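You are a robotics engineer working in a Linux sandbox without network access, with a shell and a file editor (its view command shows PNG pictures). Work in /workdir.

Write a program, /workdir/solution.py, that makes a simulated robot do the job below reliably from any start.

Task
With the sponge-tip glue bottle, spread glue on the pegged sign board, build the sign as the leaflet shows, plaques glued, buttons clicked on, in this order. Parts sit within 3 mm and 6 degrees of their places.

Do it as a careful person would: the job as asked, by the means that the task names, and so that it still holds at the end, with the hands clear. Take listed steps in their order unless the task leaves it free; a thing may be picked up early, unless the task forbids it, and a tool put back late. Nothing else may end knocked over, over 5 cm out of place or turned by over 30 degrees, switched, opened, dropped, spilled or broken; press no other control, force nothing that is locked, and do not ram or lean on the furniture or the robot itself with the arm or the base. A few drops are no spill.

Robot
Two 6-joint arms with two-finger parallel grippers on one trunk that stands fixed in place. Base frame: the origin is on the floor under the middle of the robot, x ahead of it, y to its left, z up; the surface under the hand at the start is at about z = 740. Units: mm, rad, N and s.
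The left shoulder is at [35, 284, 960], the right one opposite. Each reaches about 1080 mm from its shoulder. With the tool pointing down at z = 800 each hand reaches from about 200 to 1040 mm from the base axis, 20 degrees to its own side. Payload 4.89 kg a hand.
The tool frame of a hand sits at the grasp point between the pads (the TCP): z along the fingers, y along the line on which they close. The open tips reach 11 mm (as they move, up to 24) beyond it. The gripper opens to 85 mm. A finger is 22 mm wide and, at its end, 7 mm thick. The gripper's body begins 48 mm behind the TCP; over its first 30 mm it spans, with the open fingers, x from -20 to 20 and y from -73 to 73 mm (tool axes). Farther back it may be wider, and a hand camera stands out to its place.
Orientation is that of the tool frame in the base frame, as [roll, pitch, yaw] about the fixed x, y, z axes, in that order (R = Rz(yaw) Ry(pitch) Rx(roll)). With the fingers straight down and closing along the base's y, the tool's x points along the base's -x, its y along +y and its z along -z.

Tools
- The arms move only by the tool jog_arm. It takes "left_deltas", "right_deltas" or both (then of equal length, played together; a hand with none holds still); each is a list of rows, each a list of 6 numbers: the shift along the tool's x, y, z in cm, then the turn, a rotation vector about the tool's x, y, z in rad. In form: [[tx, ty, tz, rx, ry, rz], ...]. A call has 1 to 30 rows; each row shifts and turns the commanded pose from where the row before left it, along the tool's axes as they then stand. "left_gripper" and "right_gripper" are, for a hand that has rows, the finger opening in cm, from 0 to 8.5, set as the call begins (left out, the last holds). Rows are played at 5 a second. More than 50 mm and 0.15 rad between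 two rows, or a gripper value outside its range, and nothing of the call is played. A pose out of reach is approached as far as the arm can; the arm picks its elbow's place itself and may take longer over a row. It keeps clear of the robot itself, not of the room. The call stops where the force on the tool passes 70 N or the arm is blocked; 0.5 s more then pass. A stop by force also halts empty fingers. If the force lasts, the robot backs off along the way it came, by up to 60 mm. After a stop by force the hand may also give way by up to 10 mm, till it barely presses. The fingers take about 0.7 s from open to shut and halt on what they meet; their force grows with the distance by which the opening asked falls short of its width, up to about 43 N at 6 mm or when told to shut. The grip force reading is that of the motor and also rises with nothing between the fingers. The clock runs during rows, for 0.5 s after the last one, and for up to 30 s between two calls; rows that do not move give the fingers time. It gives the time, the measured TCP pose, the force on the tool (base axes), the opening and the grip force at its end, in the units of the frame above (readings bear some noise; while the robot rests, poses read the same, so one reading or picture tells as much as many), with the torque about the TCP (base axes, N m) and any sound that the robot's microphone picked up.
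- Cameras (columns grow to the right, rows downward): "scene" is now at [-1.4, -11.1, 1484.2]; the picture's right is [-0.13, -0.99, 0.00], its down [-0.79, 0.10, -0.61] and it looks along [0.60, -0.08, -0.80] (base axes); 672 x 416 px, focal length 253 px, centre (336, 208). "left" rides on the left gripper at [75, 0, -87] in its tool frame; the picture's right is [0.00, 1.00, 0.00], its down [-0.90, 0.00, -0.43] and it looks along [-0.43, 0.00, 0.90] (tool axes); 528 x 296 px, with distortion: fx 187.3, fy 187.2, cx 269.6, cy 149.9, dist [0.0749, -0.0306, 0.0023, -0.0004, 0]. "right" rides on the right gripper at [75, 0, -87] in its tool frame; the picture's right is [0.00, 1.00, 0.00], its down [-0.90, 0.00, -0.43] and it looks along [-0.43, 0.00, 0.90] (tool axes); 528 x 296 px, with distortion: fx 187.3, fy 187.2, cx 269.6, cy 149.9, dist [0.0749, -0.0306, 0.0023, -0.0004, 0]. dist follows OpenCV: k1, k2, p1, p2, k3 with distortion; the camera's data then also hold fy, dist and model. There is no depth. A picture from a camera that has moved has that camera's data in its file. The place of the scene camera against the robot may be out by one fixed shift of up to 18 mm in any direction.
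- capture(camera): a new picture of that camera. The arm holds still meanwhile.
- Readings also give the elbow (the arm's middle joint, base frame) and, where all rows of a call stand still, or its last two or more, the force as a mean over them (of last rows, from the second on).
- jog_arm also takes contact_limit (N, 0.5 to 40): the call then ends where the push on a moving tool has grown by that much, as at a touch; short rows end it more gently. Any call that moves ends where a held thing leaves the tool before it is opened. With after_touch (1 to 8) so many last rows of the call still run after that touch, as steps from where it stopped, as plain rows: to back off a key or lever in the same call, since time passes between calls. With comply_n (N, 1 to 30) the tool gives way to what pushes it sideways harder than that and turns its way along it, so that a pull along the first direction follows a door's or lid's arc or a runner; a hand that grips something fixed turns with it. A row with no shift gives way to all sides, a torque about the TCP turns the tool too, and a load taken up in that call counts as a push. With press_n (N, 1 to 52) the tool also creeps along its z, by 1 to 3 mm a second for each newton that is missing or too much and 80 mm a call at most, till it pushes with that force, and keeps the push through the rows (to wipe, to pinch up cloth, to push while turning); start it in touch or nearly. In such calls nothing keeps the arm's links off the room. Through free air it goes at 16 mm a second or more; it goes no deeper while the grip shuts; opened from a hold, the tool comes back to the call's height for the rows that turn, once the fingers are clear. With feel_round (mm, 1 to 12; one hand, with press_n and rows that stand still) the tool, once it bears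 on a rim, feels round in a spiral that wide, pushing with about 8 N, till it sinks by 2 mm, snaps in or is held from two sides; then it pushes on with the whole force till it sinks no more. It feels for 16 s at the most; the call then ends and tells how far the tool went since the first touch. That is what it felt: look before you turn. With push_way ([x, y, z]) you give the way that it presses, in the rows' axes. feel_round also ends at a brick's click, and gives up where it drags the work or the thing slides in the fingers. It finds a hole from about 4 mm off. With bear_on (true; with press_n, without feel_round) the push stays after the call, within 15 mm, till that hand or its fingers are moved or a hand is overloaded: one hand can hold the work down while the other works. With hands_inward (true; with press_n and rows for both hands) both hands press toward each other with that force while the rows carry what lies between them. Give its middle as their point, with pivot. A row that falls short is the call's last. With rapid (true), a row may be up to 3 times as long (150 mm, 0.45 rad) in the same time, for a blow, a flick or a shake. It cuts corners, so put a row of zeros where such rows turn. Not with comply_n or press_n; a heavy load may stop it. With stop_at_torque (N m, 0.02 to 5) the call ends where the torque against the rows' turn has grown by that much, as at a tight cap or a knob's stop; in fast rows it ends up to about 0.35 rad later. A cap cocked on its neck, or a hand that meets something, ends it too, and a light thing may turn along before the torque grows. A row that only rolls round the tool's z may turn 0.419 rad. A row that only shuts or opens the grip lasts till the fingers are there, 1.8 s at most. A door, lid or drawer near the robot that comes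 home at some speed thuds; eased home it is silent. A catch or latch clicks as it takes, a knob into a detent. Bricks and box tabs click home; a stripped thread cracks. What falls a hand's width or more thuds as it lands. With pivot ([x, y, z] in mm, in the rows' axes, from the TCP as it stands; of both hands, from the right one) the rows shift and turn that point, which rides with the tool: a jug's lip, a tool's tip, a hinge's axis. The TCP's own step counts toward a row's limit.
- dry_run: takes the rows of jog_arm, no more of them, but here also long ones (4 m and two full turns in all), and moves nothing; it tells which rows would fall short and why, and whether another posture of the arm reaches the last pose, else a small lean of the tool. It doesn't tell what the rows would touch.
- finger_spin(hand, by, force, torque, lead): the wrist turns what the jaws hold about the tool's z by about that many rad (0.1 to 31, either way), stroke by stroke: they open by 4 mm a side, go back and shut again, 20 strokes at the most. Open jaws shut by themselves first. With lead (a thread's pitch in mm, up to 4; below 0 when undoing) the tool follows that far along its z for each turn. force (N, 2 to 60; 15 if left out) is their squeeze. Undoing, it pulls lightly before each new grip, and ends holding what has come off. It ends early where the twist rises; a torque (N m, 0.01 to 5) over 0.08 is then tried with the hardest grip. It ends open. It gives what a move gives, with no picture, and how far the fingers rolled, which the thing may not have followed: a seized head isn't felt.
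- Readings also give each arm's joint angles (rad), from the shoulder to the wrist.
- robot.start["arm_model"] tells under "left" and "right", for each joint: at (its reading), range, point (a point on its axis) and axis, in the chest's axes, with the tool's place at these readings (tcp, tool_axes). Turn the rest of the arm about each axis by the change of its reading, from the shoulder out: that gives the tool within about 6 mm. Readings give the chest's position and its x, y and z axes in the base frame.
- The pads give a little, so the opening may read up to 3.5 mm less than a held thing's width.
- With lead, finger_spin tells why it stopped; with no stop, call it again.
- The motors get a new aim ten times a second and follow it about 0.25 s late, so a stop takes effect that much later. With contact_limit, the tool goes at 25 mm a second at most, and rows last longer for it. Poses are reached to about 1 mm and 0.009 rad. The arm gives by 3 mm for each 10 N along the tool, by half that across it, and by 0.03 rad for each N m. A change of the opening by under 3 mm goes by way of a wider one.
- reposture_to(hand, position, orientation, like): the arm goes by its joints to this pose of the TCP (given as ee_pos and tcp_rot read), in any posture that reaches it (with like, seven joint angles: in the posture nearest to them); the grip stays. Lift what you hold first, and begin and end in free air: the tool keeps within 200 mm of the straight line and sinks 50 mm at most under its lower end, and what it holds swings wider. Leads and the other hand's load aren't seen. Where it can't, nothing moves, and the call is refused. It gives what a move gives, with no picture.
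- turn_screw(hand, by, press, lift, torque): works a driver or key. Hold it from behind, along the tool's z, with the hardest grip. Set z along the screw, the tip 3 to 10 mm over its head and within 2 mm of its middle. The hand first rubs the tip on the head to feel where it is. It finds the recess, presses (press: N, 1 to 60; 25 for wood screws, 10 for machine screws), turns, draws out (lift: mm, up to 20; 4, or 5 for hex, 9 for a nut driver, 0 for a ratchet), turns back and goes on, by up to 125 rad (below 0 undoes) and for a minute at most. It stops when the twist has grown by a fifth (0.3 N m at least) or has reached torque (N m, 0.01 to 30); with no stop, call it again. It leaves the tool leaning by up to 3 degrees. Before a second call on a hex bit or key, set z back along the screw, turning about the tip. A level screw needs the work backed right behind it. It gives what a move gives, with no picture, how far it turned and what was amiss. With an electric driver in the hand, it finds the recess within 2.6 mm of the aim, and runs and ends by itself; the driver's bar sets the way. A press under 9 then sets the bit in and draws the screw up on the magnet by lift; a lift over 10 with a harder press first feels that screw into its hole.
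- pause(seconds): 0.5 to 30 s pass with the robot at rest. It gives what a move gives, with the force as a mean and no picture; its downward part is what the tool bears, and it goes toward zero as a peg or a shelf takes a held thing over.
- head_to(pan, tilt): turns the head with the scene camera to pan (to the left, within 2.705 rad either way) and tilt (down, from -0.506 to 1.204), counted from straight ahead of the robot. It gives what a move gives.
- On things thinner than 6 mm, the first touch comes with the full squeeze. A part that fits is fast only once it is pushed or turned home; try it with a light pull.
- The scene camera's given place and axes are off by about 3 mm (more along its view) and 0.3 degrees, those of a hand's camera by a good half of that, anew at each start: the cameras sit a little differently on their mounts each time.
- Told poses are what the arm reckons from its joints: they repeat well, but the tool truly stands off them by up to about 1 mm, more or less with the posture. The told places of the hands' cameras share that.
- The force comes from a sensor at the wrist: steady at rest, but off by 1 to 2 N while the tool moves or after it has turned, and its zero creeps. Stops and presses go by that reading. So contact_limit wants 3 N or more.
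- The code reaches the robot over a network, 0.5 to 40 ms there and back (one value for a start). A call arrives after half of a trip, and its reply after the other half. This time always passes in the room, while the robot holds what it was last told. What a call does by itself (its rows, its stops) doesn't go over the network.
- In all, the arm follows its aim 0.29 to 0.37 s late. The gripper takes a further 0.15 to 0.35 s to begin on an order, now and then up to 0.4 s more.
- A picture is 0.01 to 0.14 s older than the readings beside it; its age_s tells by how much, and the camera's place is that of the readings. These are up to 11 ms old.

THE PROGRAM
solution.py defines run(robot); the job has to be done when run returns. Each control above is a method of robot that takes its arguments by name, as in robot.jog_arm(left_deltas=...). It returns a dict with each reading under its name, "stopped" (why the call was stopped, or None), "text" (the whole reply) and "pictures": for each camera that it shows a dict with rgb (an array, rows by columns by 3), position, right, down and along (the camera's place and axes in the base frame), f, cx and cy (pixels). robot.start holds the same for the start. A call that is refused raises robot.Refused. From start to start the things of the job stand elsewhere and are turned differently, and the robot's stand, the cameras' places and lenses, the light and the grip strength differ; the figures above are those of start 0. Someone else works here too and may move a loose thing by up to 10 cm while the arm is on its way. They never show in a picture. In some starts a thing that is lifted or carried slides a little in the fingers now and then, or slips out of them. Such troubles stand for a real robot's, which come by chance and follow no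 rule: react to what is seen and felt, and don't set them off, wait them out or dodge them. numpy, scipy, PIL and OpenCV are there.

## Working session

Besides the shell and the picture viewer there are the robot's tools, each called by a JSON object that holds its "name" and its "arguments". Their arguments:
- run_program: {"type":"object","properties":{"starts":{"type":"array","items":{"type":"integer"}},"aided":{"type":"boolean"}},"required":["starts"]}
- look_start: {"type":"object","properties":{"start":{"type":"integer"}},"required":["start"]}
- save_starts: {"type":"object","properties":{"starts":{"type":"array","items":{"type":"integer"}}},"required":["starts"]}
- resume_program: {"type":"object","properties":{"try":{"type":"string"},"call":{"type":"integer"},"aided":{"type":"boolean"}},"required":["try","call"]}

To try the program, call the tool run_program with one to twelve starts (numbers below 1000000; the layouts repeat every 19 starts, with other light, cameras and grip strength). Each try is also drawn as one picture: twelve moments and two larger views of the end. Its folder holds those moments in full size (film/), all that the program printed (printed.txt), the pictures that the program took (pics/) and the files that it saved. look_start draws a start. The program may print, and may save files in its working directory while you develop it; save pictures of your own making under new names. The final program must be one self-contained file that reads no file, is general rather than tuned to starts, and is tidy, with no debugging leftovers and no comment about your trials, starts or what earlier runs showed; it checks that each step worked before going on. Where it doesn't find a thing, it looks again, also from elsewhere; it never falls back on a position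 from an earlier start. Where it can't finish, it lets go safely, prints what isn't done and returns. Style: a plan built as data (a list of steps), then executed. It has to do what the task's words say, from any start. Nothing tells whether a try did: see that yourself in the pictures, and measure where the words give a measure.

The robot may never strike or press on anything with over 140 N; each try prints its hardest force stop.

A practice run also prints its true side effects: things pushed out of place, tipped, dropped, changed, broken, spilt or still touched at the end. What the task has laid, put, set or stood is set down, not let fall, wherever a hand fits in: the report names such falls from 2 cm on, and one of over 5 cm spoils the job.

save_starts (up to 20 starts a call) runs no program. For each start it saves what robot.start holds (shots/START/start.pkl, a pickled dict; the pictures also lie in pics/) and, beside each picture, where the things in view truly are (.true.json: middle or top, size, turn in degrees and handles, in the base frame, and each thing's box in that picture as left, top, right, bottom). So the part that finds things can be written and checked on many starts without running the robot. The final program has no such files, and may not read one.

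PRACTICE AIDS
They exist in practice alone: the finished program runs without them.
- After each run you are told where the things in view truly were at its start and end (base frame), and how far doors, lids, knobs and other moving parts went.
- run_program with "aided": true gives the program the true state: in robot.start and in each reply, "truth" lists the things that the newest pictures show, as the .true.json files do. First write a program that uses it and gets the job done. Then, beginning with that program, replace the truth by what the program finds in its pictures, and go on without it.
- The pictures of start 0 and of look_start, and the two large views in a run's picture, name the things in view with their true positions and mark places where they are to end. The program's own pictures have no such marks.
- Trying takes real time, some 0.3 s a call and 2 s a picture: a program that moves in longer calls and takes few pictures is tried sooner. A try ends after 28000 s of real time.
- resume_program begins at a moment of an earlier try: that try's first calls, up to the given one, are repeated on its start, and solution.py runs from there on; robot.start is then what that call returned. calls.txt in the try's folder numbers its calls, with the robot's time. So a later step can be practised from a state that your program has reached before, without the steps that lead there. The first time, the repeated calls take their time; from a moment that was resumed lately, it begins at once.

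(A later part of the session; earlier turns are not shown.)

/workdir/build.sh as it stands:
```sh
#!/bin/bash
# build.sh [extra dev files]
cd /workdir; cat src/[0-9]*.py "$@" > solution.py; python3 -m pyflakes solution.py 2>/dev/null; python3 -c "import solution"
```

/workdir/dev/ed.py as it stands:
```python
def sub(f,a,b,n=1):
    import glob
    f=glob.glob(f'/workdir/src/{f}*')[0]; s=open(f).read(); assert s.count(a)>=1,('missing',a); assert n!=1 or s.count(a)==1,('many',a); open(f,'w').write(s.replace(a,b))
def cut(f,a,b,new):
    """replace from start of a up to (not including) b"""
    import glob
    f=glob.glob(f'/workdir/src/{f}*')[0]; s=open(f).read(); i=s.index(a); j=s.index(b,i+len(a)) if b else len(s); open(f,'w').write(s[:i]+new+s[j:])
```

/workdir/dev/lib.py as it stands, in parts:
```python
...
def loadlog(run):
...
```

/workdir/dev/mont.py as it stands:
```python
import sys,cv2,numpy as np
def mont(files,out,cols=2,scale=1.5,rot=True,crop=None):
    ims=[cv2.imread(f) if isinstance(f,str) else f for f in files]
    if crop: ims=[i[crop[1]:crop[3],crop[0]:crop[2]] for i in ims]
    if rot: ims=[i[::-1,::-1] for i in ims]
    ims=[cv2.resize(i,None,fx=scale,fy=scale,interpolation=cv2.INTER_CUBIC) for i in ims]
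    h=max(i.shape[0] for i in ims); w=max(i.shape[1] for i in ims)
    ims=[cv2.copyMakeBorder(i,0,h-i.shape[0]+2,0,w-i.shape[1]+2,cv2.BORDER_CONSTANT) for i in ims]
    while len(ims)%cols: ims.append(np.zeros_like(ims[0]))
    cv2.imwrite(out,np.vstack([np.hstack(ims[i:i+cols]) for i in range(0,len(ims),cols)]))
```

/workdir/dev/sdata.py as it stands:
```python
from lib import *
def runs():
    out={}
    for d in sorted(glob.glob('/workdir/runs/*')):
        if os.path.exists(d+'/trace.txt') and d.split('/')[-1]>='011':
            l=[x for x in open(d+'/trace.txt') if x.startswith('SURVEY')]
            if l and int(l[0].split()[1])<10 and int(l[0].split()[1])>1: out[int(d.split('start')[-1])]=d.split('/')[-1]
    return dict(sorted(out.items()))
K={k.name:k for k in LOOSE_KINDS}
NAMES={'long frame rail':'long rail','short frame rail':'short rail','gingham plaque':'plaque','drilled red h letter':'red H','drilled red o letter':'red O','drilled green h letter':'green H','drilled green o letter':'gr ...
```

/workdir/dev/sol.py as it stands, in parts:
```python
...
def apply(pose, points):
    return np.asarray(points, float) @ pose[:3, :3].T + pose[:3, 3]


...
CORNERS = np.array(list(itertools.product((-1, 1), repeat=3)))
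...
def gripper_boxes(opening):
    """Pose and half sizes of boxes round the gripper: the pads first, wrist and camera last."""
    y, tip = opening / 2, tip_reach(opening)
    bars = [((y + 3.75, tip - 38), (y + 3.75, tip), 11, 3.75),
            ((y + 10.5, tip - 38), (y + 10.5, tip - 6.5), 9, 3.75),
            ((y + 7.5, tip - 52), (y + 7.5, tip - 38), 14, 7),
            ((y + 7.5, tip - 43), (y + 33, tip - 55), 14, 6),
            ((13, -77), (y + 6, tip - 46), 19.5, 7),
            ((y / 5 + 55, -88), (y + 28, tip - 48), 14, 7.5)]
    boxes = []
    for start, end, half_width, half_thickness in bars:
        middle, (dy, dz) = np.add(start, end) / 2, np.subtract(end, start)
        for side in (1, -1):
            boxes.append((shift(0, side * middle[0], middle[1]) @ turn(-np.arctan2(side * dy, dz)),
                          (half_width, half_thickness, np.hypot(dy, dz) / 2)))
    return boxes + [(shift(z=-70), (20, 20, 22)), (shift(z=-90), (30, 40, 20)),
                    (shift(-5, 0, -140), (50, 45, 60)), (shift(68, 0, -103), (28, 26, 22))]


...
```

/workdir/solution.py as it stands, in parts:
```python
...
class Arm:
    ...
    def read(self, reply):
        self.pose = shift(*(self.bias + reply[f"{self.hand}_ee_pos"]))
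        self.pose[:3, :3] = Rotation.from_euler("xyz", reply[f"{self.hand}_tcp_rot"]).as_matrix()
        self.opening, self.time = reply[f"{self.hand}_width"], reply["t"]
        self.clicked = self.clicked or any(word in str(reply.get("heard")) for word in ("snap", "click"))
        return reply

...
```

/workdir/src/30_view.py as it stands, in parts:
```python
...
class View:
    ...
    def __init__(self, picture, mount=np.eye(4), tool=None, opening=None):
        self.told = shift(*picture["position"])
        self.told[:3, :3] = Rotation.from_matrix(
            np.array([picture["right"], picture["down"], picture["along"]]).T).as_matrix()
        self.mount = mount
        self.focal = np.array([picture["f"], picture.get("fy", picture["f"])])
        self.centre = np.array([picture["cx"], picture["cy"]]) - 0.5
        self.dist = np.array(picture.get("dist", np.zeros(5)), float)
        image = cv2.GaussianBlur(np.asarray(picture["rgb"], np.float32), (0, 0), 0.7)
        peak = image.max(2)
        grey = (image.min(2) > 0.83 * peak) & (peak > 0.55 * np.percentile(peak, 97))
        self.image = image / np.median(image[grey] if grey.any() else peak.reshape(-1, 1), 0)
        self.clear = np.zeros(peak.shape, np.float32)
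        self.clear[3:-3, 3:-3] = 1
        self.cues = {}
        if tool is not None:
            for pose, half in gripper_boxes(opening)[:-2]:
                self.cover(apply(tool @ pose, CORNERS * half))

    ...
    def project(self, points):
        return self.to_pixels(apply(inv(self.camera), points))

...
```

View /workdir/v/a.png

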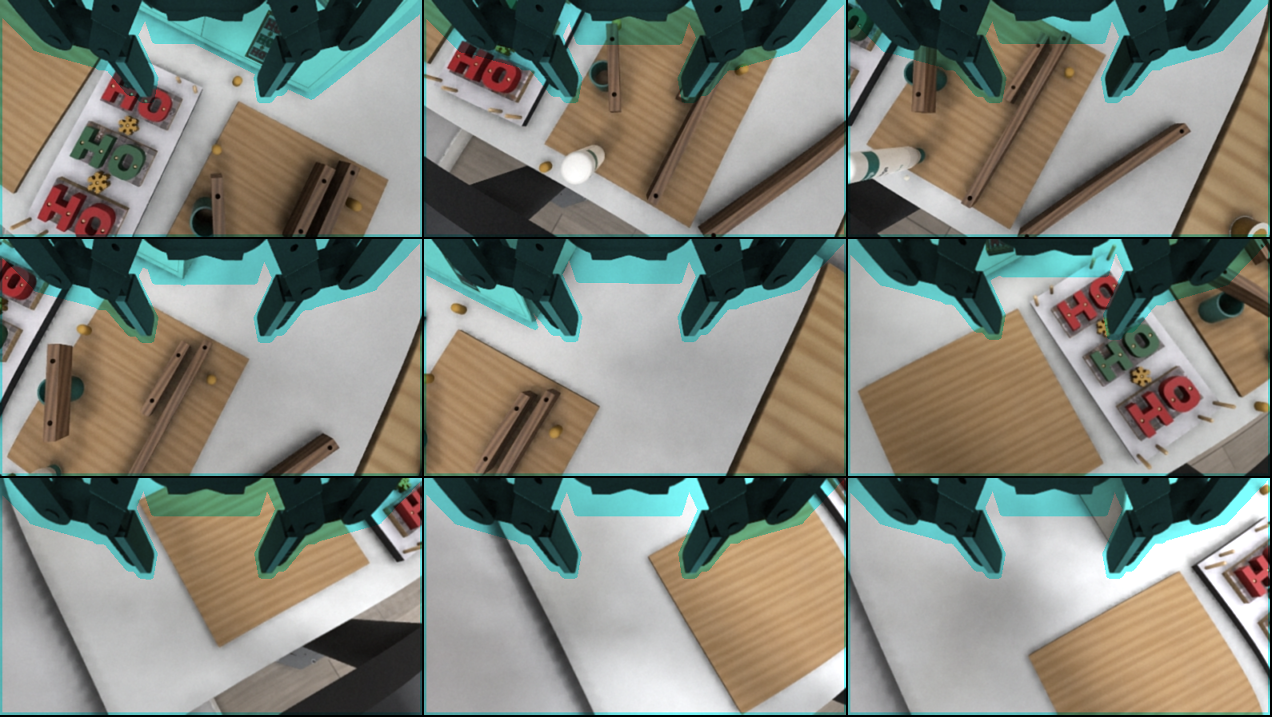

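```bash
cd /workdir && cat > /tmp/b.py <<'E'
from lib import *
V,L=loadlog('026_start109')
for w in (0,16,48,85): print(w,[int(np.abs(V[30].project(apply(V[30].c['tool']@p,CORNERS*h))).max()) for p,h in gripper_boxes(w)])
E
./py /tmp/b.py
```

```text
0 [286, 271, 299, 261, 305, 271, 353, 275, 441, 442, 645, 538, 563, 9520, 32185, 9006]
16 [302, 260, 315, 250, 324, 256, 372, 274, 437, 437, 663, 528, 563, 9520, 32185, 9006]
48 [336, 238, 349, 230, 365, 262, 421, 282, 443, 444, 703, 513, 563, 9520, 32185, 9006]
85 [387, 251, 402, 248, 432, 287, 501, 311, 451, 453, 757, 513, 563, 9520, 32185, 9006]
```

```bash
cd /workdir && python3 - <<'E'
import sys; sys.path.insert(0,'dev')
from ed import *
sub('30','gripper_boxes(opening)[:-2]','gripper_boxes(opening)[:-3]')
sub('20','the pads first, wrist and camera last','the pads first; body, wrist and camera last')
E
time ./py dev/seval.py $(for d in runs/024* runs/026* runs/022*; do [ -f $d/log.pkl ] && echo -n "${d#runs/}#0 "; done) $(for n in 4 5 6 7; do echo -n "026_start109#$n "; done) 2>&1 | cut -c1-200 | grep -v "N21  | $"
```

```text
024_start101#0 28s N21  | sn0.44t15
024_start104#0 29s N21  | gl0.50t0 sn0.50t14
024_start114#0 29s N21  | sn0.42t1
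026_start102#0 32s N21  | gl0.46t0
026_start106#0 38s N21  | sn0.48t4
026_start169#0 26s N21  | sn0.48t2
022_start44#0 25s N21  | sn0.49t15
022_start57#0 33s N21  | sn0.42t2
022_start66#0 35s N21  | sn0.44t14
026_start109#5 19s N21 glue bottle d5 t0/4 s0.34 | gl0.34t4
real	8m8.483s
user	15m44.117s
sys	0m7.256s
```

```bash
cd /workdir && ./build.sh && awk '{n=length($0); if(n>110)a++; else if(n>100)b++} END{print a,b,NR}' solution.py; awk 'length($0)>108{print FILENAME":"FNR": "$0}' src/*.py; python3 - <<'E'
import ast,re
s=open('/workdir/solution.py').read(); t=ast.parse(s)
names=set()
for n in ast.walk(t):
    if isinstance(n,(ast.FunctionDef,ast.ClassDef)): names.add(n.name)
    if isinstance(n,ast.Name) and isinstance(n.ctx,ast.Store): names.add(n.id)
    if isinstance(n,ast.Attribute) and isinstance(n.ctx,ast.Store): names.add(n.attr)
    if isinstance(n,ast.alias): names.add(n.asname or n.name)
print([n for n in names if len(re.findall(r'\b'+n+r'\b',s))<2])
for f in ast.walk(t):
    if isinstance(f,ast.FunctionDef):
        st={n.id for n in ast.walk(f) if isinstance(n,ast.Name) and isinstance(n.ctx,ast.Store)}|{a.arg for a in f.args.args}
        ld={n.id for n in ast.walk(f) if isinstance(n,ast.Name) and isinstance(n.ctx,ast.Load)}
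        if st-ld-{'_'}: print(f.name,st-ld-{'_'})
E
```

```text
3 77 2144
src/20_gripper.py:18:     return (turn(y=pitch) @ shift(-14 * pitch, 0, (11 - 14 * abs(pitch)) * np.tan(abs(pitch)) + tip_reach(width))
src/40_kinds.py:101:         on_side = max((pose @ turn(*(roll * along)) for roll in (PI / 2, -PI / 2)), key=lambda lie: lie[2, 2])
src/40_kinds.py:150:     face = itertools.product(*(np.linspace(-size / 2, size / 2, size // 3) for size in (length, width)), [0])
src/70_table.py:137:             pose = next((pose for pose in nearby if arm.ease(pose) > 10 and self.reaches(arm, [pose])), None)
src/70_table.py:223:                 pose = fit(chart.views, kind.shape, pose, (8, 8, 0.01, 1e-4, 1e-4, 0.05), (6, 4, 2), "mat").pose
src/80_hands.py:93:         if tilt_of(found.pose) < max(0.07, 1.8 / kind.half.max()) and abs(flat[2, 3] - found.pose[2, 3]) < 4:
src/80_hands.py:96:         clear = next((view for view in views[::-1] if confirm(view, kind, found.pose, behind).seen > 0.35), None)
src/80_hands.py:224:             places += [(costs[i], shift(*spots[i], heights[i]) @ lie) for i in np.flatnonzero(least_room > 6)]
src/90_job.py:178:                 yield from ((foot @ shift(z=2.5) @ pinch(width, pitch), width, -np.inf) for pitch in PITCHES)
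src/90_job.py:191:             options.append((min(giver.ease(lift @ give), taker.ease(lift @ take)), lift @ give, lift @ take))
src/90_job.py:212:         lean = shift(*-place_of(lean @ arm.held.pose)[:2], -apply(lean, arm.held.cloud())[:, 2].min()) @ lean
['run', '__add__', '__post_init__']
seeds {'score'}
look_at_load {'self'}
bottle_holds {'bottle'}
on_top {'thing', 'arm'}
```

```bash
cd /workdir && python3 -c "import black" 2>&1; python3 -c "import yapf" 2>&1; awk 'length($0)>100{f=FILENAME; sub("src/","",f); print substr(f,1,2)":"FNR":"$0}' src/*.py
```

```text
Traceback (most recent call last):
  File "<string>", line 1, in <module>
    import black
ModuleNotFoundError: No module named 'black'
Traceback (most recent call last):
  File "<string>", line 1, in <module>
    import yapf
ModuleNotFoundError: No module named 'yapf'
00:91:    return shift(*place_of(pose)) @ turn(z=np.arctan2(pose[1, 2], pose[0, 2])) @ turn(y=tilt_of(pose))
10:76:    return start + np.outer((np.arange(count) + 0.5) / count, end - start), norm(end - start) / count
20:18:    return (turn(y=pitch) @ shift(-14 * pitch, 0, (11 - 14 * abs(pitch)) * np.tan(abs(pitch)) + tip_reach(width))
20:24:    """Pose and half sizes of boxes round the gripper: the pads first; body, wrist and camera last."""
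20:45:    local = local[(norm(local - (0, 0, -70), axis=1) < 170) & (local[:, 2] < tip_reach(opening) + 0.3)]
20:49:        least = min(least, (norm(np.maximum(beyond, 0), axis=1) + np.minimum(beyond.max(1), 0)).min())
30:127:        return pixels, normals, self.view.focal[0] / np.maximum(points[:, 2], 1), norm(along, axis=1)
40:54:    pegs = [lathe([(0, 0), (radius, 0), (radius, height - 1.9), (radius - 0.87, height), (0, height)],
40:85:        half = np.array([(21.9, -23.9), (21.9, 23.9), (8.5, 23.9), (8.5, 5.5), (-8.5, 5.5), (-8.5, 23.9)])
40:101:        on_side = max((pose @ turn(*(roll * along)) for roll in (PI / 2, -PI / 2)), key=lambda lie: lie[2, 2])
40:142:            shape += Shape(edge_samples(at, along, UP, UP, length, np.cross(along, UP), painted=True))
40:150:    face = itertools.product(*(np.linspace(-size / 2, size / 2, size // 3) for size in (length, width)), [0])
40:164:                 probes=ring(6, 2, "gold", 0.02) + ring(11, 2, "gold", 0.1) + ring(20, 2, "gold", -0.1),
40:172:              lathe([(0, -7), (8, -7), (8, 2.7), (6.9, 5.2), (3.8, 7), (0, 7)], facets=32, spacing=1.6),
40:195:        """Whether a good share of either one lies within the other's bounds, not just on top of it."""
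50:66:                    layer = self.layer(cue, ground + 6 * z)[row + self.BORDER:, column + self.BORDER:]
50:70:            poses = (shift(*self.grid[row, column], ground) @ attitudes[scores[:, row, column].argmax()]
50:109:        rough = fit(views, kind.shape, seed, spread / (1, 1, 2, 5, 5, 1), reaches[:2], kind.cue, behind)
50:113:            fine = max(fine, fit(views, kind.shape, seed, spread, (4, 3, 2, 1.5, 1.2), None, behind),
50:116:        return Fit(best if kind.folds else levelled(best), fine.score + kind.faint * rough.score ** 2,
50:117:                   fine.seen, fine.miss + rough.miss, min(rough.score + kind.pale * fine.score ** 2, 1))
50:147:    edges, colour = (fit([view], kind.shape, pose, (0.5, 0.5, 0.3, 1e-3, 1e-3, 0.01), (2, 1.2), cue, behind)
50:168:    others = [thing for thing in known if thing.kind is not BOARD and {kind, thing.kind} != {BOTTLE, CUP}]
50:176:            if len(kept) < count and thing.score > least and not any(map(thing.overlaps, others + kept)):
50:191:    try_out(chart.seeds(kind, grounds[0], 6 + 4 * count, taken), 0.15 if kind is SNOWFLAKE else 0.06)
50:196:        try_out([place @ turn(tilt * np.cos(way), tilt * np.sin(way)) @ level for tilt in (0.45, 1.4)
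60:29:        self.base = np.add(robot.start["chest position"], robot.start["arm_model"][hand]["point"][0])
60:43:        self.clicked = self.clicked or any(word in str(reply.get("heard")) for word in ("snap", "click"))
60:96:        return "fall short" not in self.robot.dry_run(**{f"{self.hand}_deltas": self.rows(poses)})["text"]
70:37:        return [thing for thing in [self.leaflet, Thing(BOARD, self.board)] + self.on_board() + self.loose
70:46:        return (np.abs(apply(inv(self.board), thing.cloud()))[:, :2] < BOARD.half[:2] - 2).all(1).any()
70:63:        clouds = [np.vstack([apply(pose, body), *(arm.links(pose)[0][:, None] + CORNERS * (32, 32, 50))])
70:72:        """A way up, across and down to the goal, if any. A load goes low, round tall things if it can."""
70:84:            if detour and (abs(detour) > gap(arm.pose, goal) or not self.covers(poses[len(line) // 2])):
70:88:            if min(arm.ease(pose, opening) for pose in poses) >= min(arm.ease(arm.pose, opening), 0) - 5:
70:98:            if max(norm(change[:3]) / step, norm(change[3:]) / turn_step) > 0.75 or pose is poses[-1]:
70:137:            pose = next((pose for pose in nearby if arm.ease(pose) > 10 and self.reaches(arm, [pose])), None)
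70:151:            found = discover(Chart(views, low, high), kind, 1, [], [TABLE_Z]) if len(views) > 1 else []
70:168:        """Calibrates an arm and its camera on the board, so that both arms agree. Returns the views."""
70:188:            camera_over(*(self.middle + (x + dx, arm.side * (y + dy))), TABLE_Z + 260, -arm.side * yaw)
70:201:            views += self.calibrate(arm) if calibrating else self.side_views(arm, OVER_BOARD[arm.side])
70:204:        self.take_stock(Chart(views, self.middle - (260, 600), self.middle + (340, 600)), calibrating)
70:223:                pose = fit(chart.views, kind.shape, pose, (8, 8, 0.01, 1e-4, 1e-4, 0.05), (6, 4, 2), "mat").pose
70:239:            guesses += [seed @ inv(part.pose) for seed in chart.seeds(kind, TABLE_Z + 16, kind.count)
70:240:                        for part in self.mounted if part.kind is kind for seed in (seed, seed @ turn(z=PI))]
80:33:        """How good a pose is for closing or opening the fingers: by room round them and by reach."""
80:66:            if self.reaches(grasp.arm, [grasp.tool, shift(*grasp.slide) @ grasp.tool], grasp.width + 14):
80:87:        """Updates a thing's pose from close views; tells whether the last clear one shows it there."""
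80:93:        if tilt_of(found.pose) < max(0.07, 1.8 / kind.half.max()) and abs(flat[2, 3] - found.pose[2, 3]) < 4:
80:96:        clear = next((view for view in views[::-1] if confirm(view, kind, found.pose, behind).seen > 0.35), None)
80:114:        """Looks at a thing from both sides above a tool pose; returns the views that have it in sight."""
80:203:        """Maps of the distance to the nearest of the points, and of the height of table and mats."""
80:209:        """Poses in which a thing would rest in one of the ways; level, roomy and near ones first."""
80:224:            places += [(costs[i], shift(*spots[i], heights[i]) @ lie) for i in np.flatnonzero(least_room > 6)]
80:241:                arm.press(4.5, [arm.pose] * 2 + arm.line(arm.pose, at_height(end, arm.pose[2, 3]), 3))
80:256:        """Ways to push a thing from behind or, where the board won't come along, to draw it by its top."""
80:259:        stances = [turn(z=yaw) @ turn(y=pitch) @ shift(-11 * np.sign(pitch), 0, tip_reach(0)) @ FINGERS_DOWN
80:272:                    merit = min(self.merit(arm, tool, 0, points if on_top else np.vstack([points, cloud])),
80:273:                                self.merit(arm, shift(*slide + MAT_THICKNESS * UP) @ tool, 0, points))
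80:275:                        yield Grasp(merit + worth / 10 - 2.5 * on_top, arm, thing, inv(thing.pose) @ tool,
80:290:                    - 3 * (rooms < 2).sum() - 60 * (ground[cells(path)].max() > level) - norm(step) / 50)
80:293:                       for heading in np.arange(24) * PI / 12 for length in (15, 35, 65)), reverse=True)
80:294:        return [way for way in ways[:10] if way[0] >= min(ways[2][0], (ways[0][0] + worth(0 * UP)) / 2)]
80:310:        """Sets the load down at a free place, upright if it can, and where the holds can get at it."""
80:312:        for least, lie in itertools.product((1.5, -5), (turn(z=yaw_of(pose)), moved_to(pose, np.zeros(3)))):
80:314:            for place in self.free_places(kind, lies, self.easy_place(pose) if holds else pose)[:700:7]:
80:315:                merit, spin = self.best_turn(arm, kind, place, hold, arm.opening, self.around(place))
80:316:                if merit > least and (not holds or self.grasps([Thing(kind, place)], self.arms, holds)):
90:8:PITCHES = 0.25, -0.25, 0.5, -0.5, 0.78, -0.78   # leans of the hand, for parts that are hard to reach
90:82:            elif arm is None or self.refit(bottle, self.inspect(arm, bottle, shift(z=-35) @ arm.pose)):
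90:89:        """Draws the sponge along the board, away from the camera; returns the share that got glue."""
90:141:        styles = [(depth, 0) for depth in kind.depths] + [(kind.depths[0], pitch) for pitch in PITCHES]
90:145:            merit = self.best_turn(arm, kind, pose, hold, width, points)[0] if abs(pitch) < 0.6 else -np.inf
90:170:        lie = turn(z=-np.arctan2(part.pose[1, 2], part.pose[0, 2])) @ moved_to(part.pose, np.zeros(3))
90:178:                yield from ((foot @ shift(z=2.5) @ pinch(width, pitch), width, -np.inf) for pitch in PITCHES)
90:191:            options.append((min(giver.ease(lift @ give), taker.ease(lift @ take)), lift @ give, lift @ take))
90:212:        lean = shift(*-place_of(lean @ arm.held.pose)[:2], -apply(lean, arm.held.cloud())[:, 2].min()) @ lean
90:215:        for place in self.free_places(kind, [np.eye(4)], shift(*self.middle + (0, 270 * arm.side)))[:60:3]:
90:332:                    yield (shift(x, y, part.kind.half[2] + tip_reach(width - 16)) @ turn(z=angle + flip)
90:347:            if self.press_home(arm, part.kind, tool[2, 3], force) or abs(arm.pose[2, 3] - tool[2, 3]) < 1.5:
```

```bash
cd /workdir && ls && wc -l src/*.py solution.py && awk 'length($0)>100 {print FILENAME": "FNR": "length($0)}' src/*.py | wc -l && cat build.sh
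```

```text
build.sh
dev
pics
py
runs
shots
solution.py
src
start0
v
   107 src/00_head.py
   153 src/10_shapes.py
    65 src/20_gripper.py
   217 src/30_view.py
   203 src/40_kinds.py
   216 src/50_search.py
   159 src/60_arm.py
   251 src/70_table.py
   333 src/80_hands.py
   440 src/90_job.py
  2144 solution.py
  4288 total
80
#!/bin/bash
# build.sh [extra dev files]
cd /workdir; cat src/[0-9]*.py "$@" > solution.py; python3 -m pyflakes solution.py 2>/dev/null; python3 -c "import solution"
```

```bash
cd /workdir && cat src/00_head.py src/10_shapes.py src/20_gripper.py src/30_view.py
```

```text
"""Glues and builds the HO HO HO sign.

Every thing is found by fitting its known shape to the pictures of the hand cameras. The job is a
list of steps (make_plan) that Job executes one by one, checking each by sight and touch.
Lengths are in mm, angles in rad; a pose is a 4 x 4 matrix.
"""
import itertools
from contextlib import suppress
from dataclasses import dataclass, replace
from functools import lru_cache

import cv2
import numpy as np
from numpy.linalg import inv, norm
from scipy.spatial.transform import Rotation

PI = np.pi
UP = np.array([0.0, 0.0, 1.0])
TABLE_Z = 740.0
MAT_THICKNESS = 6.0
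HALF_TABLE = 600.0      # from the board to the table's ends


# ---------------------------------------------------------------------------------------------
# Poses
# ---------------------------------------------------------------------------------------------

def shift(x=0.0, y=0.0, z=0.0):
    pose = np.eye(4)
    pose[:3, 3] = x, y, z
    return pose


def turn(x=0.0, y=0.0, z=0.0):
    pose = np.eye(4)
    pose[:3, :3] = cv2.Rodrigues(np.array([x, y, z], float))[0]
    return pose


def motion(six):
    """The pose for a shift and a rotation vector."""
    return shift(*six[:3]) @ turn(*six[3:6])


def rotvec(pose):
    return Rotation.from_matrix(pose[:3, :3]).as_rotvec()


def apply(pose, points):
    return np.asarray(points, float) @ pose[:3, :3].T + pose[:3, 3]


def place_of(pose):
    return pose[:3, 3].copy()


def moved_to(pose, place):
    return shift(*(np.asarray(place) - pose[:3, 3])) @ pose


def at_height(pose, z):
    return shift(z=z - pose[2, 3]) @ pose


def nudged(pose, six):
    """The pose shifted along, and turned on the spot about, the outer frame's axes."""
    return moved_to(turn(*six[3:6]) @ pose, pose[:3, 3] + six[:3])


def offset(start, end):
    """The nudge that leads from one pose to another."""
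    return np.r_[end[:3, 3] - start[:3, 3], rotvec(end @ inv(start))]


def yaw_of(pose):
    return np.arctan2(pose[1, 0], pose[0, 0])


def tilt_of(pose):
    return np.arccos(np.clip(pose[2, 2], -1, 1))


def is_right_side_up(pose):
    return tilt_of(pose) < 0.75


def levelled(pose):
    """A round thing's pose, spun so that its y axis is level if it has tipped over."""
    if np.sin(tilt_of(pose)) < 0.3:
        return pose
    return shift(*place_of(pose)) @ turn(z=np.arctan2(pose[1, 2], pose[0, 2])) @ turn(y=tilt_of(pose))


def gap(a, b):
    """Level distance between two poses."""
    return norm(a[:2, 3] - b[:2, 3])


def unit(vectors):
    vectors = np.asarray(vectors, float)
    return vectors / (norm(vectors, axis=-1, keepdims=True) + 1e-9)


def wrap(angle, period=2 * PI):
    return (angle + period / 2) % period - period / 2


# ---------------------------------------------------------------------------------------------
# Shapes
# ---------------------------------------------------------------------------------------------

# A sample of an edge: its place, its direction, the normals of the two faces that meet there, the
# way out of the coloured side, the height of the wall it borders and the length it stands for.
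# A sharp edge shows even where both faces do; a tinted one borders the colour that the shape is
# sought by; a painted one lies flat on a face.
EDGE = np.dtype([("at", float, 3), ("along", float, 3), ("face1", float, 3), ("face2", float, 3),
                 ("out", float, 3), ("wall", float), ("length", float),
                 ("sharp", bool), ("tinted", bool), ("painted", bool)])


def edge_samples(at, along, face1, face2, length, out=None, wall=0.0, sharp=True, tinted=True,
                 painted=False):
    edges = np.zeros(len(at), EDGE)
    out = unit(np.add(face1, face2)) if out is None else out
    values = at, along, face1, face2, out, wall, length, sharp, tinted, painted
    for name, value in zip(EDGE.names, values):
        edges[name] = value
    return edges


class Shape:
    """Edge samples for fitting, and solids (pose, lower corner, upper corner, test) for hiding."""

    def __init__(self, edges, solids=()):
        self.edges, self.solids = edges, list(solids)

    def __add__(self, other):
        return Shape(np.concatenate([self.edges, other.edges]), self.solids + other.solids)

    def placed(self, pose):
        edges = self.edges.copy()
        edges["at"] = apply(pose, edges["at"])
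        for name in ("along", "face1", "face2", "out"):
            edges[name] = edges[name] @ pose[:3, :3].T
        return Shape(edges, [(pose @ own, *rest) for own, *rest in self.solids])

    def untinted(self):
        edges = self.edges.copy()
        edges["tinted"] = False
        return Shape(edges, self.solids)

    def hides(self, points, eye, steps=np.geomspace(1.5, 60, 14)):
        """Which of the points the shape hides from the eye."""
        probes = points[:, None] + steps[:, None] * unit(eye - points)[:, None]
        probes, inside = probes.reshape(-1, 3), np.zeros(len(points) * len(steps), bool)
        for pose, low, high, test in self.solids:
            local = (probes - pose[:3, 3]) @ pose[:3, :3]
            near = np.flatnonzero((local[:, 0] > low[0]) & (local[:, 0] < high[0]))
            near = near[((local[near] > low) & (local[near] < high)).all(1)]
            inside[near] |= test(local[near])
        return inside.reshape(len(points), len(steps)).any(1)

    def seen_from(self, eye):
        """The samples that show from the eye, and which of them bound the sought colour."""
        edges = self.edges
        sight = eye - edges["at"]
        front1, front2 = ((edges[face] * sight).sum(1) > 0 for face in ("face1", "face2"))
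        outline = front1 != front2
        shown = np.flatnonzero(outline | (front1 & edges["sharp"]))
        shown = shown[~self.hides(edges["at"][shown] + 0.3 * edges["out"][shown], eye)]
        return edges[shown], (edges["tinted"] & (outline | edges["painted"]))[shown]


def join(shapes):
    first, *rest = shapes
    return sum(rest, first)


def spaced(start, end, spacing):
    """Evenly spaced points inside a segment, and their spacing."""
    start, end = np.asarray(start, float), np.asarray(end, float)
    count = max(1, round(norm(end - start) / spacing))
    return start + np.outer((np.arange(count) + 0.5) / count, end - start), norm(end - start) / count


def rounded_box(width, depth, radius=0.0, centre=(0, 0), corner_points=7):
    """A counter-clockwise outline."""
    points = []
    for quarter, (sx, sy) in enumerate(((1, 1), (-1, 1), (-1, -1), (1, -1))):
        for angle in (quarter + np.linspace(0, 1, corner_points if radius else 1)) * PI / 2:
            points.append((sx * (width / 2 - radius) + radius * np.cos(angle),
                           sy * (depth / 2 - radius) + radius * np.sin(angle)))
    points = np.array(points) + centre
    return points[norm(points - np.roll(points, 1, 0), axis=1) > 1e-6]


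def prism(outline, height, cutouts=(), spacing=2.0):
    """An outline with cut-outs, extruded along z about its middle."""
    edges = []
    for loop in [np.asarray(outline, float)] + [np.asarray(c, float)[::-1] for c in cutouts]:
        for start, end in zip(loop, np.roll(loop, -1, 0)):
            along = unit([*(end - start), 0])
            for side in (1, -1):
                at, length = spaced([*start, side * height / 2], [*end, side * height / 2], spacing)
                edges.append(edge_samples(at, along, side * UP, np.cross(along, UP), length,
                                          wall=height))
    high = np.r_[np.abs(outline).max(0), height / 2]
    mask = np.zeros((4 * high[1::-1] * 2 + 2).astype(int), np.uint8)
    cv2.fillPoly(mask, [np.int32((np.asarray(loop) + high[:2]) * 4 * 16)
                        for loop in (outline, *cutouts)], 1, shift=4)
    mask = cv2.erode(mask, np.ones((3, 3)), borderValue=0) > 0

    def test(points):
        return mask[tuple(np.rint((points + high)[:, 1::-1] * 4).astype(int).T)]
    return Shape(np.concatenate(edges), [(np.eye(4), -high, high, test)])


def lathe(profile, sharp=(), bands=None, facets=24, spacing=2.0):
    """A profile of (radius, z) points, running upwards on the outside, turned about z.

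    sharp lists the points that form a visible rim. Where only some stretches of z have the sought
    colour, bands lists them.
    """
    profile = np.array(profile, float)
    angles = np.arange(facets) * 2 * PI / facets

    def around(radial, axial, lead=0.0):
        return np.c_[radial * np.cos(angles + lead), radial * np.sin(angles + lead),
                     np.full(facets, axial)]

    def tinted(z):
        return bands is None or any(low <= z <= high for low, high in bands)

    slopes = unit(np.diff(profile, axis=0))
    normals = slopes[:, ::-1] * (1, -1)
    edges = []
    for start, end, slope, normal in zip(profile, profile[1:], slopes, normals):
        points, length = spaced(start, end, spacing)
        for point in points if normal[0] > 0.05 else ():
            edges.append(edge_samples(
                around(*point), around(*slope), around(*normal, -PI / facets),
                around(*normal, PI / facets), length, sharp=False, tinted=tinted(point[1])))
    for i, (radius, z) in list(enumerate(profile))[1:-1]:
        border = int(tinted(z - 0.1)) - int(tinted(z + 0.1))
        edges.append(edge_samples(
            around(radius, z), around(1, 0, PI / 2), around(*normals[i - 1]), around(*normals[i]),
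            2 * PI * radius / facets, border * UP if border else None,
            sharp=i in sharp or border != 0, tinted=tinted(z), painted=border != 0))
    high, low = profile.max(0), profile[:, 1].min()
    mask = np.zeros((int((high[1] - low) * 4) + 2, int(high[0] * 6) + 2), np.uint8)
    cv2.fillPoly(mask, [np.int32((profile - (0, low)) * 4 * 16)], 1, shift=4)
    mask = cv2.erode(mask, np.ones((3, 3))) > 0

    def test(points):
        return mask[np.rint((points[:, 2] - low) * 4).astype(int),
                    np.rint(norm(points[:, :2], axis=1) * 4).astype(int)]
    corners = np.array([-high[0], -high[0], low]), np.array([high[0], high[0], high[1]])
    return Shape(np.concatenate(edges), [(np.eye(4), *corners, test)])


# ---------------------------------------------------------------------------------------------
# The gripper's shape, in the tool frame
# ---------------------------------------------------------------------------------------------

WIDE_OPEN = 85.0
FINGERS_DOWN = turn(y=PI)
CAMERA_IN_TOOL = np.array([75.0, 0.0, -87.0])
CORNERS = np.array(list(itertools.product((-1, 1), repeat=3)))


def tip_reach(opening):
    """How far the fingertips stand beyond the TCP; they swing on links 57.5 mm long."""
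    return np.sqrt(57.5 ** 2 - (opening / 2 - 5.7) ** 2) - 33.2


def pinch(width, pitch=0.0):
    """The tool pose, leaning by a pitch, that has the lowest part of the pads at the origin."""
    return (turn(y=pitch) @ shift(-14 * pitch, 0, (11 - 14 * abs(pitch)) * np.tan(abs(pitch)) + tip_reach(width))
            @ FINGERS_DOWN)


@lru_cache
def gripper_boxes(opening):
    """Pose and half sizes of boxes round the gripper: the pads first; body, wrist and camera last."""
    y, tip = opening / 2, tip_reach(opening)
    bars = [((y + 3.75, tip - 38), (y + 3.75, tip), 11, 3.75),
            ((y + 10.5, tip - 38), (y + 10.5, tip - 6.5), 9, 3.75),
            ((y + 7.5, tip - 52), (y + 7.5, tip - 38), 14, 7),
            ((y + 7.5, tip - 43), (y + 33, tip - 55), 14, 6),
            ((13, -77), (y + 6, tip - 46), 19.5, 7),
            ((y / 5 + 55, -88), (y + 28, tip - 48), 14, 7.5)]
    boxes = []
    for start, end, half_width, half_thickness in bars:
        middle, (dy, dz) = np.add(start, end) / 2, np.subtract(end, start)
        for side in (1, -1):
            boxes.append((shift(0, side * middle[0], middle[1]) @ turn(-np.arctan2(side * dy, dz)),
                          (half_width, half_thickness, np.hypot(dy, dz) / 2)))
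    return boxes + [(shift(z=-70), (20, 20, 22)), (shift(z=-90), (30, 40, 20)),
                    (shift(-5, 0, -140), (50, 45, 60)), (shift(68, 0, -103), (28, 26, 22))]


def clearance(tool, opening, points):
    """The least distance between the gripper and any of the points that its tips go past."""
    local = apply(inv(tool), points)
    local = local[(norm(local - (0, 0, -70), axis=1) < 170) & (local[:, 2] < tip_reach(opening) + 0.3)]
    least = 60.0
    for pose, half in gripper_boxes(opening) if len(local) else ():
        beyond = np.abs((local - pose[:3, 3]) @ pose[:3, :3]) - half
        least = min(least, (norm(np.maximum(beyond, 0), axis=1) + np.minimum(beyond.max(1), 0)).min())
    return least


def blocks_sight(tool, points):
    """Whether any of the points stands between the hand's camera and its fingertips."""
    x, y, z = apply(inv(tool), points).T
    return ((np.abs(y) < 10) & (np.abs(x - 45) < 30) & (z < 30 - 1.8 * x)).any()


@lru_cache
def gripper_cloud(opening):
    return np.vstack([apply(pose, list(itertools.product(
        *(np.linspace(-size, size, int(size / 8) + 2) for size in half))))
        for pose, half in gripper_boxes(opening)])


# ---------------------------------------------------------------------------------------------
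# Pictures
# ---------------------------------------------------------------------------------------------

def ramp(values, zero, one):
    return np.clip((values - zero) / (one - zero), 0, 1)


def sample(image, pixels, how=cv2.INTER_LINEAR):
    """The image's values at an array (rows, columns, 2) of pixel positions."""
    return cv2.remap(image, pixels.astype(np.float32), None, how, borderMode=cv2.BORDER_REPLICATE)


class View:
    """A white-balanced picture with its camera. A hand's view also knows where its gripper is."""

    def __init__(self, picture, mount=np.eye(4), tool=None, opening=None):
        self.told = shift(*picture["position"])
        self.told[:3, :3] = Rotation.from_matrix(
            np.array([picture["right"], picture["down"], picture["along"]]).T).as_matrix()
        self.mount = mount
        self.focal = np.array([picture["f"], picture.get("fy", picture["f"])])
        self.centre = np.array([picture["cx"], picture["cy"]]) - 0.5
        self.dist = np.array(picture.get("dist", np.zeros(5)), float)
        image = cv2.GaussianBlur(np.asarray(picture["rgb"], np.float32), (0, 0), 0.7)
        peak = image.max(2)
        grey = (image.min(2) > 0.83 * peak) & (peak > 0.55 * np.percentile(peak, 97))
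        self.image = image / np.median(image[grey] if grey.any() else peak.reshape(-1, 1), 0)
        self.clear = np.zeros(peak.shape, np.float32)
        self.clear[3:-3, 3:-3] = 1
        self.cues = {}
        if tool is not None:
            for pose, half in gripper_boxes(opening)[:-3]:
                self.cover(apply(tool @ pose, CORNERS * half))

    @property
    def camera(self):
        return self.told @ self.mount

    def to_pixels(self, points):
        """Projects points given in the camera's frame; those outside the lens land far away."""
        depth = np.maximum(points[..., 2], 1.0)
        x, y = points[..., 0] / depth, points[..., 1] / depth
        k1, k2, p1, p2, k3 = self.dist
        r2 = np.minimum(x * x + y * y, 3.0)
        radial = 1 + r2 * (k1 + r2 * (k2 + r2 * k3))
        skew = np.clip(2 * (p1 * y + p2 * x), -0.1, 0.1)
        return np.stack([x * (radial + skew) + p2 * r2, y * (radial + skew) + p1 * r2],
                        -1) * self.focal + self.centre

    def project(self, points):
        return self.to_pixels(apply(inv(self.camera), points))

    def cover(self, points, mask=None):
        """Marks the hull of the points as hiding whatever lies behind it."""
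        mask = self.clear if mask is None else mask
        pixels = self.project(points)
        pixels = pixels[np.abs(pixels).max(1) < 3000]
        if len(pixels) > 2:
            hull = cv2.convexHull(np.int32(pixels))
            cv2.fillConvexPoly(mask, hull, 0)
            cv2.polylines(mask, [hull], True, 0, 5)

    def cue(self, name):
        """How much each pixel looks like a material, from 0 to 1."""
        if name not in self.cues:
            red, green, blue = np.moveaxis(self.image + 0.04, 2, 0)
            self.cues[name] = CUES[name](np.log(red / green), np.log(green / blue),
                                         self.image.mean(2) + 0.005).astype(np.float32)
        return self.cues[name]


# Materials by redness (log red/green), yellowness (log green/blue) and brightness.
CUES = {
    "red": lambda r, y, light: ramp(r - y, 0.2, 0.7),
    "green": lambda r, y, light: ramp(r, 0.0, -0.25) * ramp(y + 0.2 * r, -0.02, 0.08),
    "teal": lambda r, y, light: ramp(r, -0.05, -0.35) * ramp(y + 0.2 * r, 0.14, 0.06),
    "label": lambda r, y, light: ramp(r, -0.03, -0.2) * ramp(y + 0.2 * r, 0.1, 0.04),
    "gold": lambda r, y, light: ramp(y, 0.3, 0.48) * ramp(y - r, 0.1, 0.22) * ramp(r, 0.0, 0.12),
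    "walnut": lambda r, y, light: (ramp(r, 0.08, 0.18) * ramp(r - y, -0.07, -0.01)
                                   * ramp(r - y, 0.4, 0.2) * ramp(light, 0.8, 0.6)),
    "mat": lambda r, y, light: ramp(np.hypot(r - 0.2, y - 0.3), 0.12, 0.06),
    "dowel": lambda r, y, light: ramp(cv2.morphologyEx(r + y, cv2.MORPH_TOPHAT, np.ones((19, 19))),
                                      0.05, 0.35),
    "ink": lambda r, y, light: ramp(light, 0.85, 0.45),
    "checks": lambda r, y, light: (np.tanh(7 * np.log(light / cv2.GaussianBlur(light, (0, 0), 7)))
                                   * ramp(np.hypot(r, y), 0.4, 0.25) * 0.8),
    "white": lambda r, y, light: ramp(np.hypot(r, y), 0.2, 0.1) * ramp(light, 0.45, 0.7),
}


class Sighting:
    """The edges of a shape as one view should show them, and their matches in that view."""

    def __init__(self, view, shape, pose, cue, behind=()):
        """With a cue, only the borders of that colour are used. behind lists (shape, pose) pairs
        of things that may hide some of the edges."""
        eye = apply(inv(pose), place_of(view.camera))
        edges, bounding = shape.seen_from(eye)
        edges = edges[bounding] if cue else edges
        self.view, self.cue, self.full_length = view, cue, 1e-9
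        if len(edges):
            pixels, _, scale, stretch = self.lay(edges, inv(view.camera) @ pose)
            keep = sample(view.clear, pixels[None])[0] > 0.99
            for other, where in behind:
                keep[keep] = ~other.hides(apply(inv(where) @ pose, edges["at"][keep]),
                                          apply(inv(where), place_of(view.camera)),
                                          np.arange(3.0, 110, 4))
            share = np.minimum(edges["length"] * stretch / 2.5, 1.5)
            self.full_length += share.sum()
            wall = edges["wall"] * scale * (edges["face2"] * unit(eye - edges["at"])).sum(1)
            trust = np.where((wall > 0.3) & (wall < 3) & (cue is None), 0.1, 1.0)
            edges, share, trust = edges[keep], share[keep], trust[keep]
        else:
            share = trust = np.zeros(0)
        self.edges, self.share, self.trust = edges, share, trust

    def lay(self, edges, in_camera):
        """Pixels, outward normals, pixels per mm, and pixels per mm along each edge."""
        rotation = in_camera[:3, :3].T
        points = apply(in_camera, edges["at"])
        pixels = self.view.to_pixels(points)
        along = self.view.to_pixels(points + edges["along"] @ rotation) - pixels
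        out = self.view.to_pixels(points + edges["out"] @ rotation) - pixels
        normals = unit(along[:, ::-1] * (1, -1))
        normals *= np.sign((normals * out).sum(1))[:, None]
        return pixels, normals, self.view.focal[0] / np.maximum(points[:, 2], 1), norm(along, axis=1)

    def match(self, in_camera, reach):
        """Seeks each edge within reach pixels along its normal."""
        pixels, self.normals, _, _ = self.lay(self.edges, in_camera)
        half = 2 if self.cue else 1
        count = int(np.ceil(2 * reach)) + 1
        steps = np.arange(-count - half, count + half + 1) * 0.5
        line = pixels[:, None] + steps[:, None] * self.normals[:, None]
        side = 0.7 * (self.normals[:, ::-1] * (1, -1))[:, None]
        image = self.view.cue(self.cue) if self.cue else self.view.image
        profile = sum(sample(image, line + s * side, cv2.INTER_CUBIC) for s in (-1, 1)) / 2
        step = profile[:, :-2 * half] - profile[:, 2 * half:]
        step, steps = step if self.cue else norm(step, axis=2), steps[half + 1:-half - 1]
        before, here, after = step[:, :-2], step[:, 1:-1], step[:, 2:]
        peaks = np.where((here >= before) & (here > after), np.maximum(here, 0), 0)
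        appeal = np.minimum(peaks, 0.8) if self.cue else np.sqrt(peaks)
        best = np.arange(len(pixels)), (appeal * np.exp(-0.7 * (steps / reach) ** 2)).argmax(1)
        bend = np.minimum(before[best] - 2 * here[best] + after[best], -1e-6)
        found = steps[best[1]] + np.clip(0.25 * (before[best] - after[best]) / bend, -0.3, 0.3)
        self.targets = pixels + found[:, None] * self.normals
        self.strength = ramp(peaks[best], *((0.08, 0.4) if self.cue else (0.03, 0.12)))
        self.weights = self.strength * self.share * self.trust

    def misses(self, in_camera):
        pixels = self.view.to_pixels(apply(in_camera, self.edges["at"]))
        return ((pixels - self.targets) * self.normals).sum(1)

    def agreement(self, in_camera):
        """The length of edge that the picture bears out, the weighted misses, and their weight."""
        misses = np.abs(self.misses(in_camera))
        close = ramp(misses, *((1.8, 0.8) if self.cue else (1.0, 0.4)))
        return np.array([(self.strength * self.share) @ close, self.weights @ np.minimum(misses, 1),
                         self.weights.sum()])


def adjust(sightings, in_cameras, spread, reaches, start=None):
    """Robust least squares: finds the numbers for which in_cameras(numbers), the shape's pose in
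    each camera, lays the edges on the pictures. spread is how far each number may be from zero."""
    spread = np.asarray(spread, float)
    numbers = np.zeros(len(spread)) if start is None else start

    def misses(at):
        return np.concatenate([s.misses(pose) for s, pose in zip(sightings, in_cameras(at))])

    for reach in reaches if sightings else ():
        for sighting, pose in zip(sightings, in_cameras(numbers)):
            sighting.match(pose, reach)
        weights = np.concatenate([s.weights for s in sightings]) / (0.3 + 0.25 * reach) ** 2
        miss = misses(numbers)
        slopes = np.array([misses(numbers + 1e-3 * row) - miss for row in np.diag(spread)]).T / 1e-3
        change = np.zeros(len(spread))
        for tolerance in reach * np.array([1.0, 0.5, 0.3, 0.25]):
            weighted = slopes.T * (weights / (1 + ((miss + slopes @ change) / tolerance) ** 2))
            change = -np.linalg.solve(weighted @ slopes + np.eye(len(spread)),
                                      weighted @ miss + numbers / spread)
        numbers = numbers + change * spread
    return numbers


@dataclass
class Fit:
    pose: np.ndarray
    score: float    # the share of the edges in view that the pictures bear out
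    seen: float     # how much of the shape the views show together, 1 for one whole view
    miss: float = 0.0       # in pixels, the mean over the edges that were matched
    colour: float = 1.0     # the share of the outline that borders the right colour

    @property
    def belief(self):
        return np.sqrt(self.score * self.colour) * min(1.0, self.seen / 0.4)


def fit(views, shape, pose, spread, reaches, cue=None, behind=(), start=None):
    """Fits a shape to the views, within spread (along and about the base axes) of a pose."""
    numbers = np.zeros(6) if start is None else offset(pose, start)
    sightings = [Sighting(view, shape, nudged(pose, numbers), cue, behind) for view in views]
    sightings = [s for s in sightings if len(s.edges) > 3]
    cameras = [inv(s.view.camera) for s in sightings]

    def in_cameras(at):
        moved = nudged(pose, at)
        return [camera @ moved for camera in cameras]

    numbers = adjust(sightings, in_cameras, spread, reaches, numbers)
    support, miss, weight = np.full(3, 1e-12) + sum(
        s.agreement(in_camera) for s, in_camera in zip(sightings, in_cameras(numbers)))
    return Fit(nudged(pose, numbers), support / (sum(s.share.sum() for s in sightings) + 1e-9),
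               sum(s.share.sum() / s.full_length for s in sightings), miss / weight)
```

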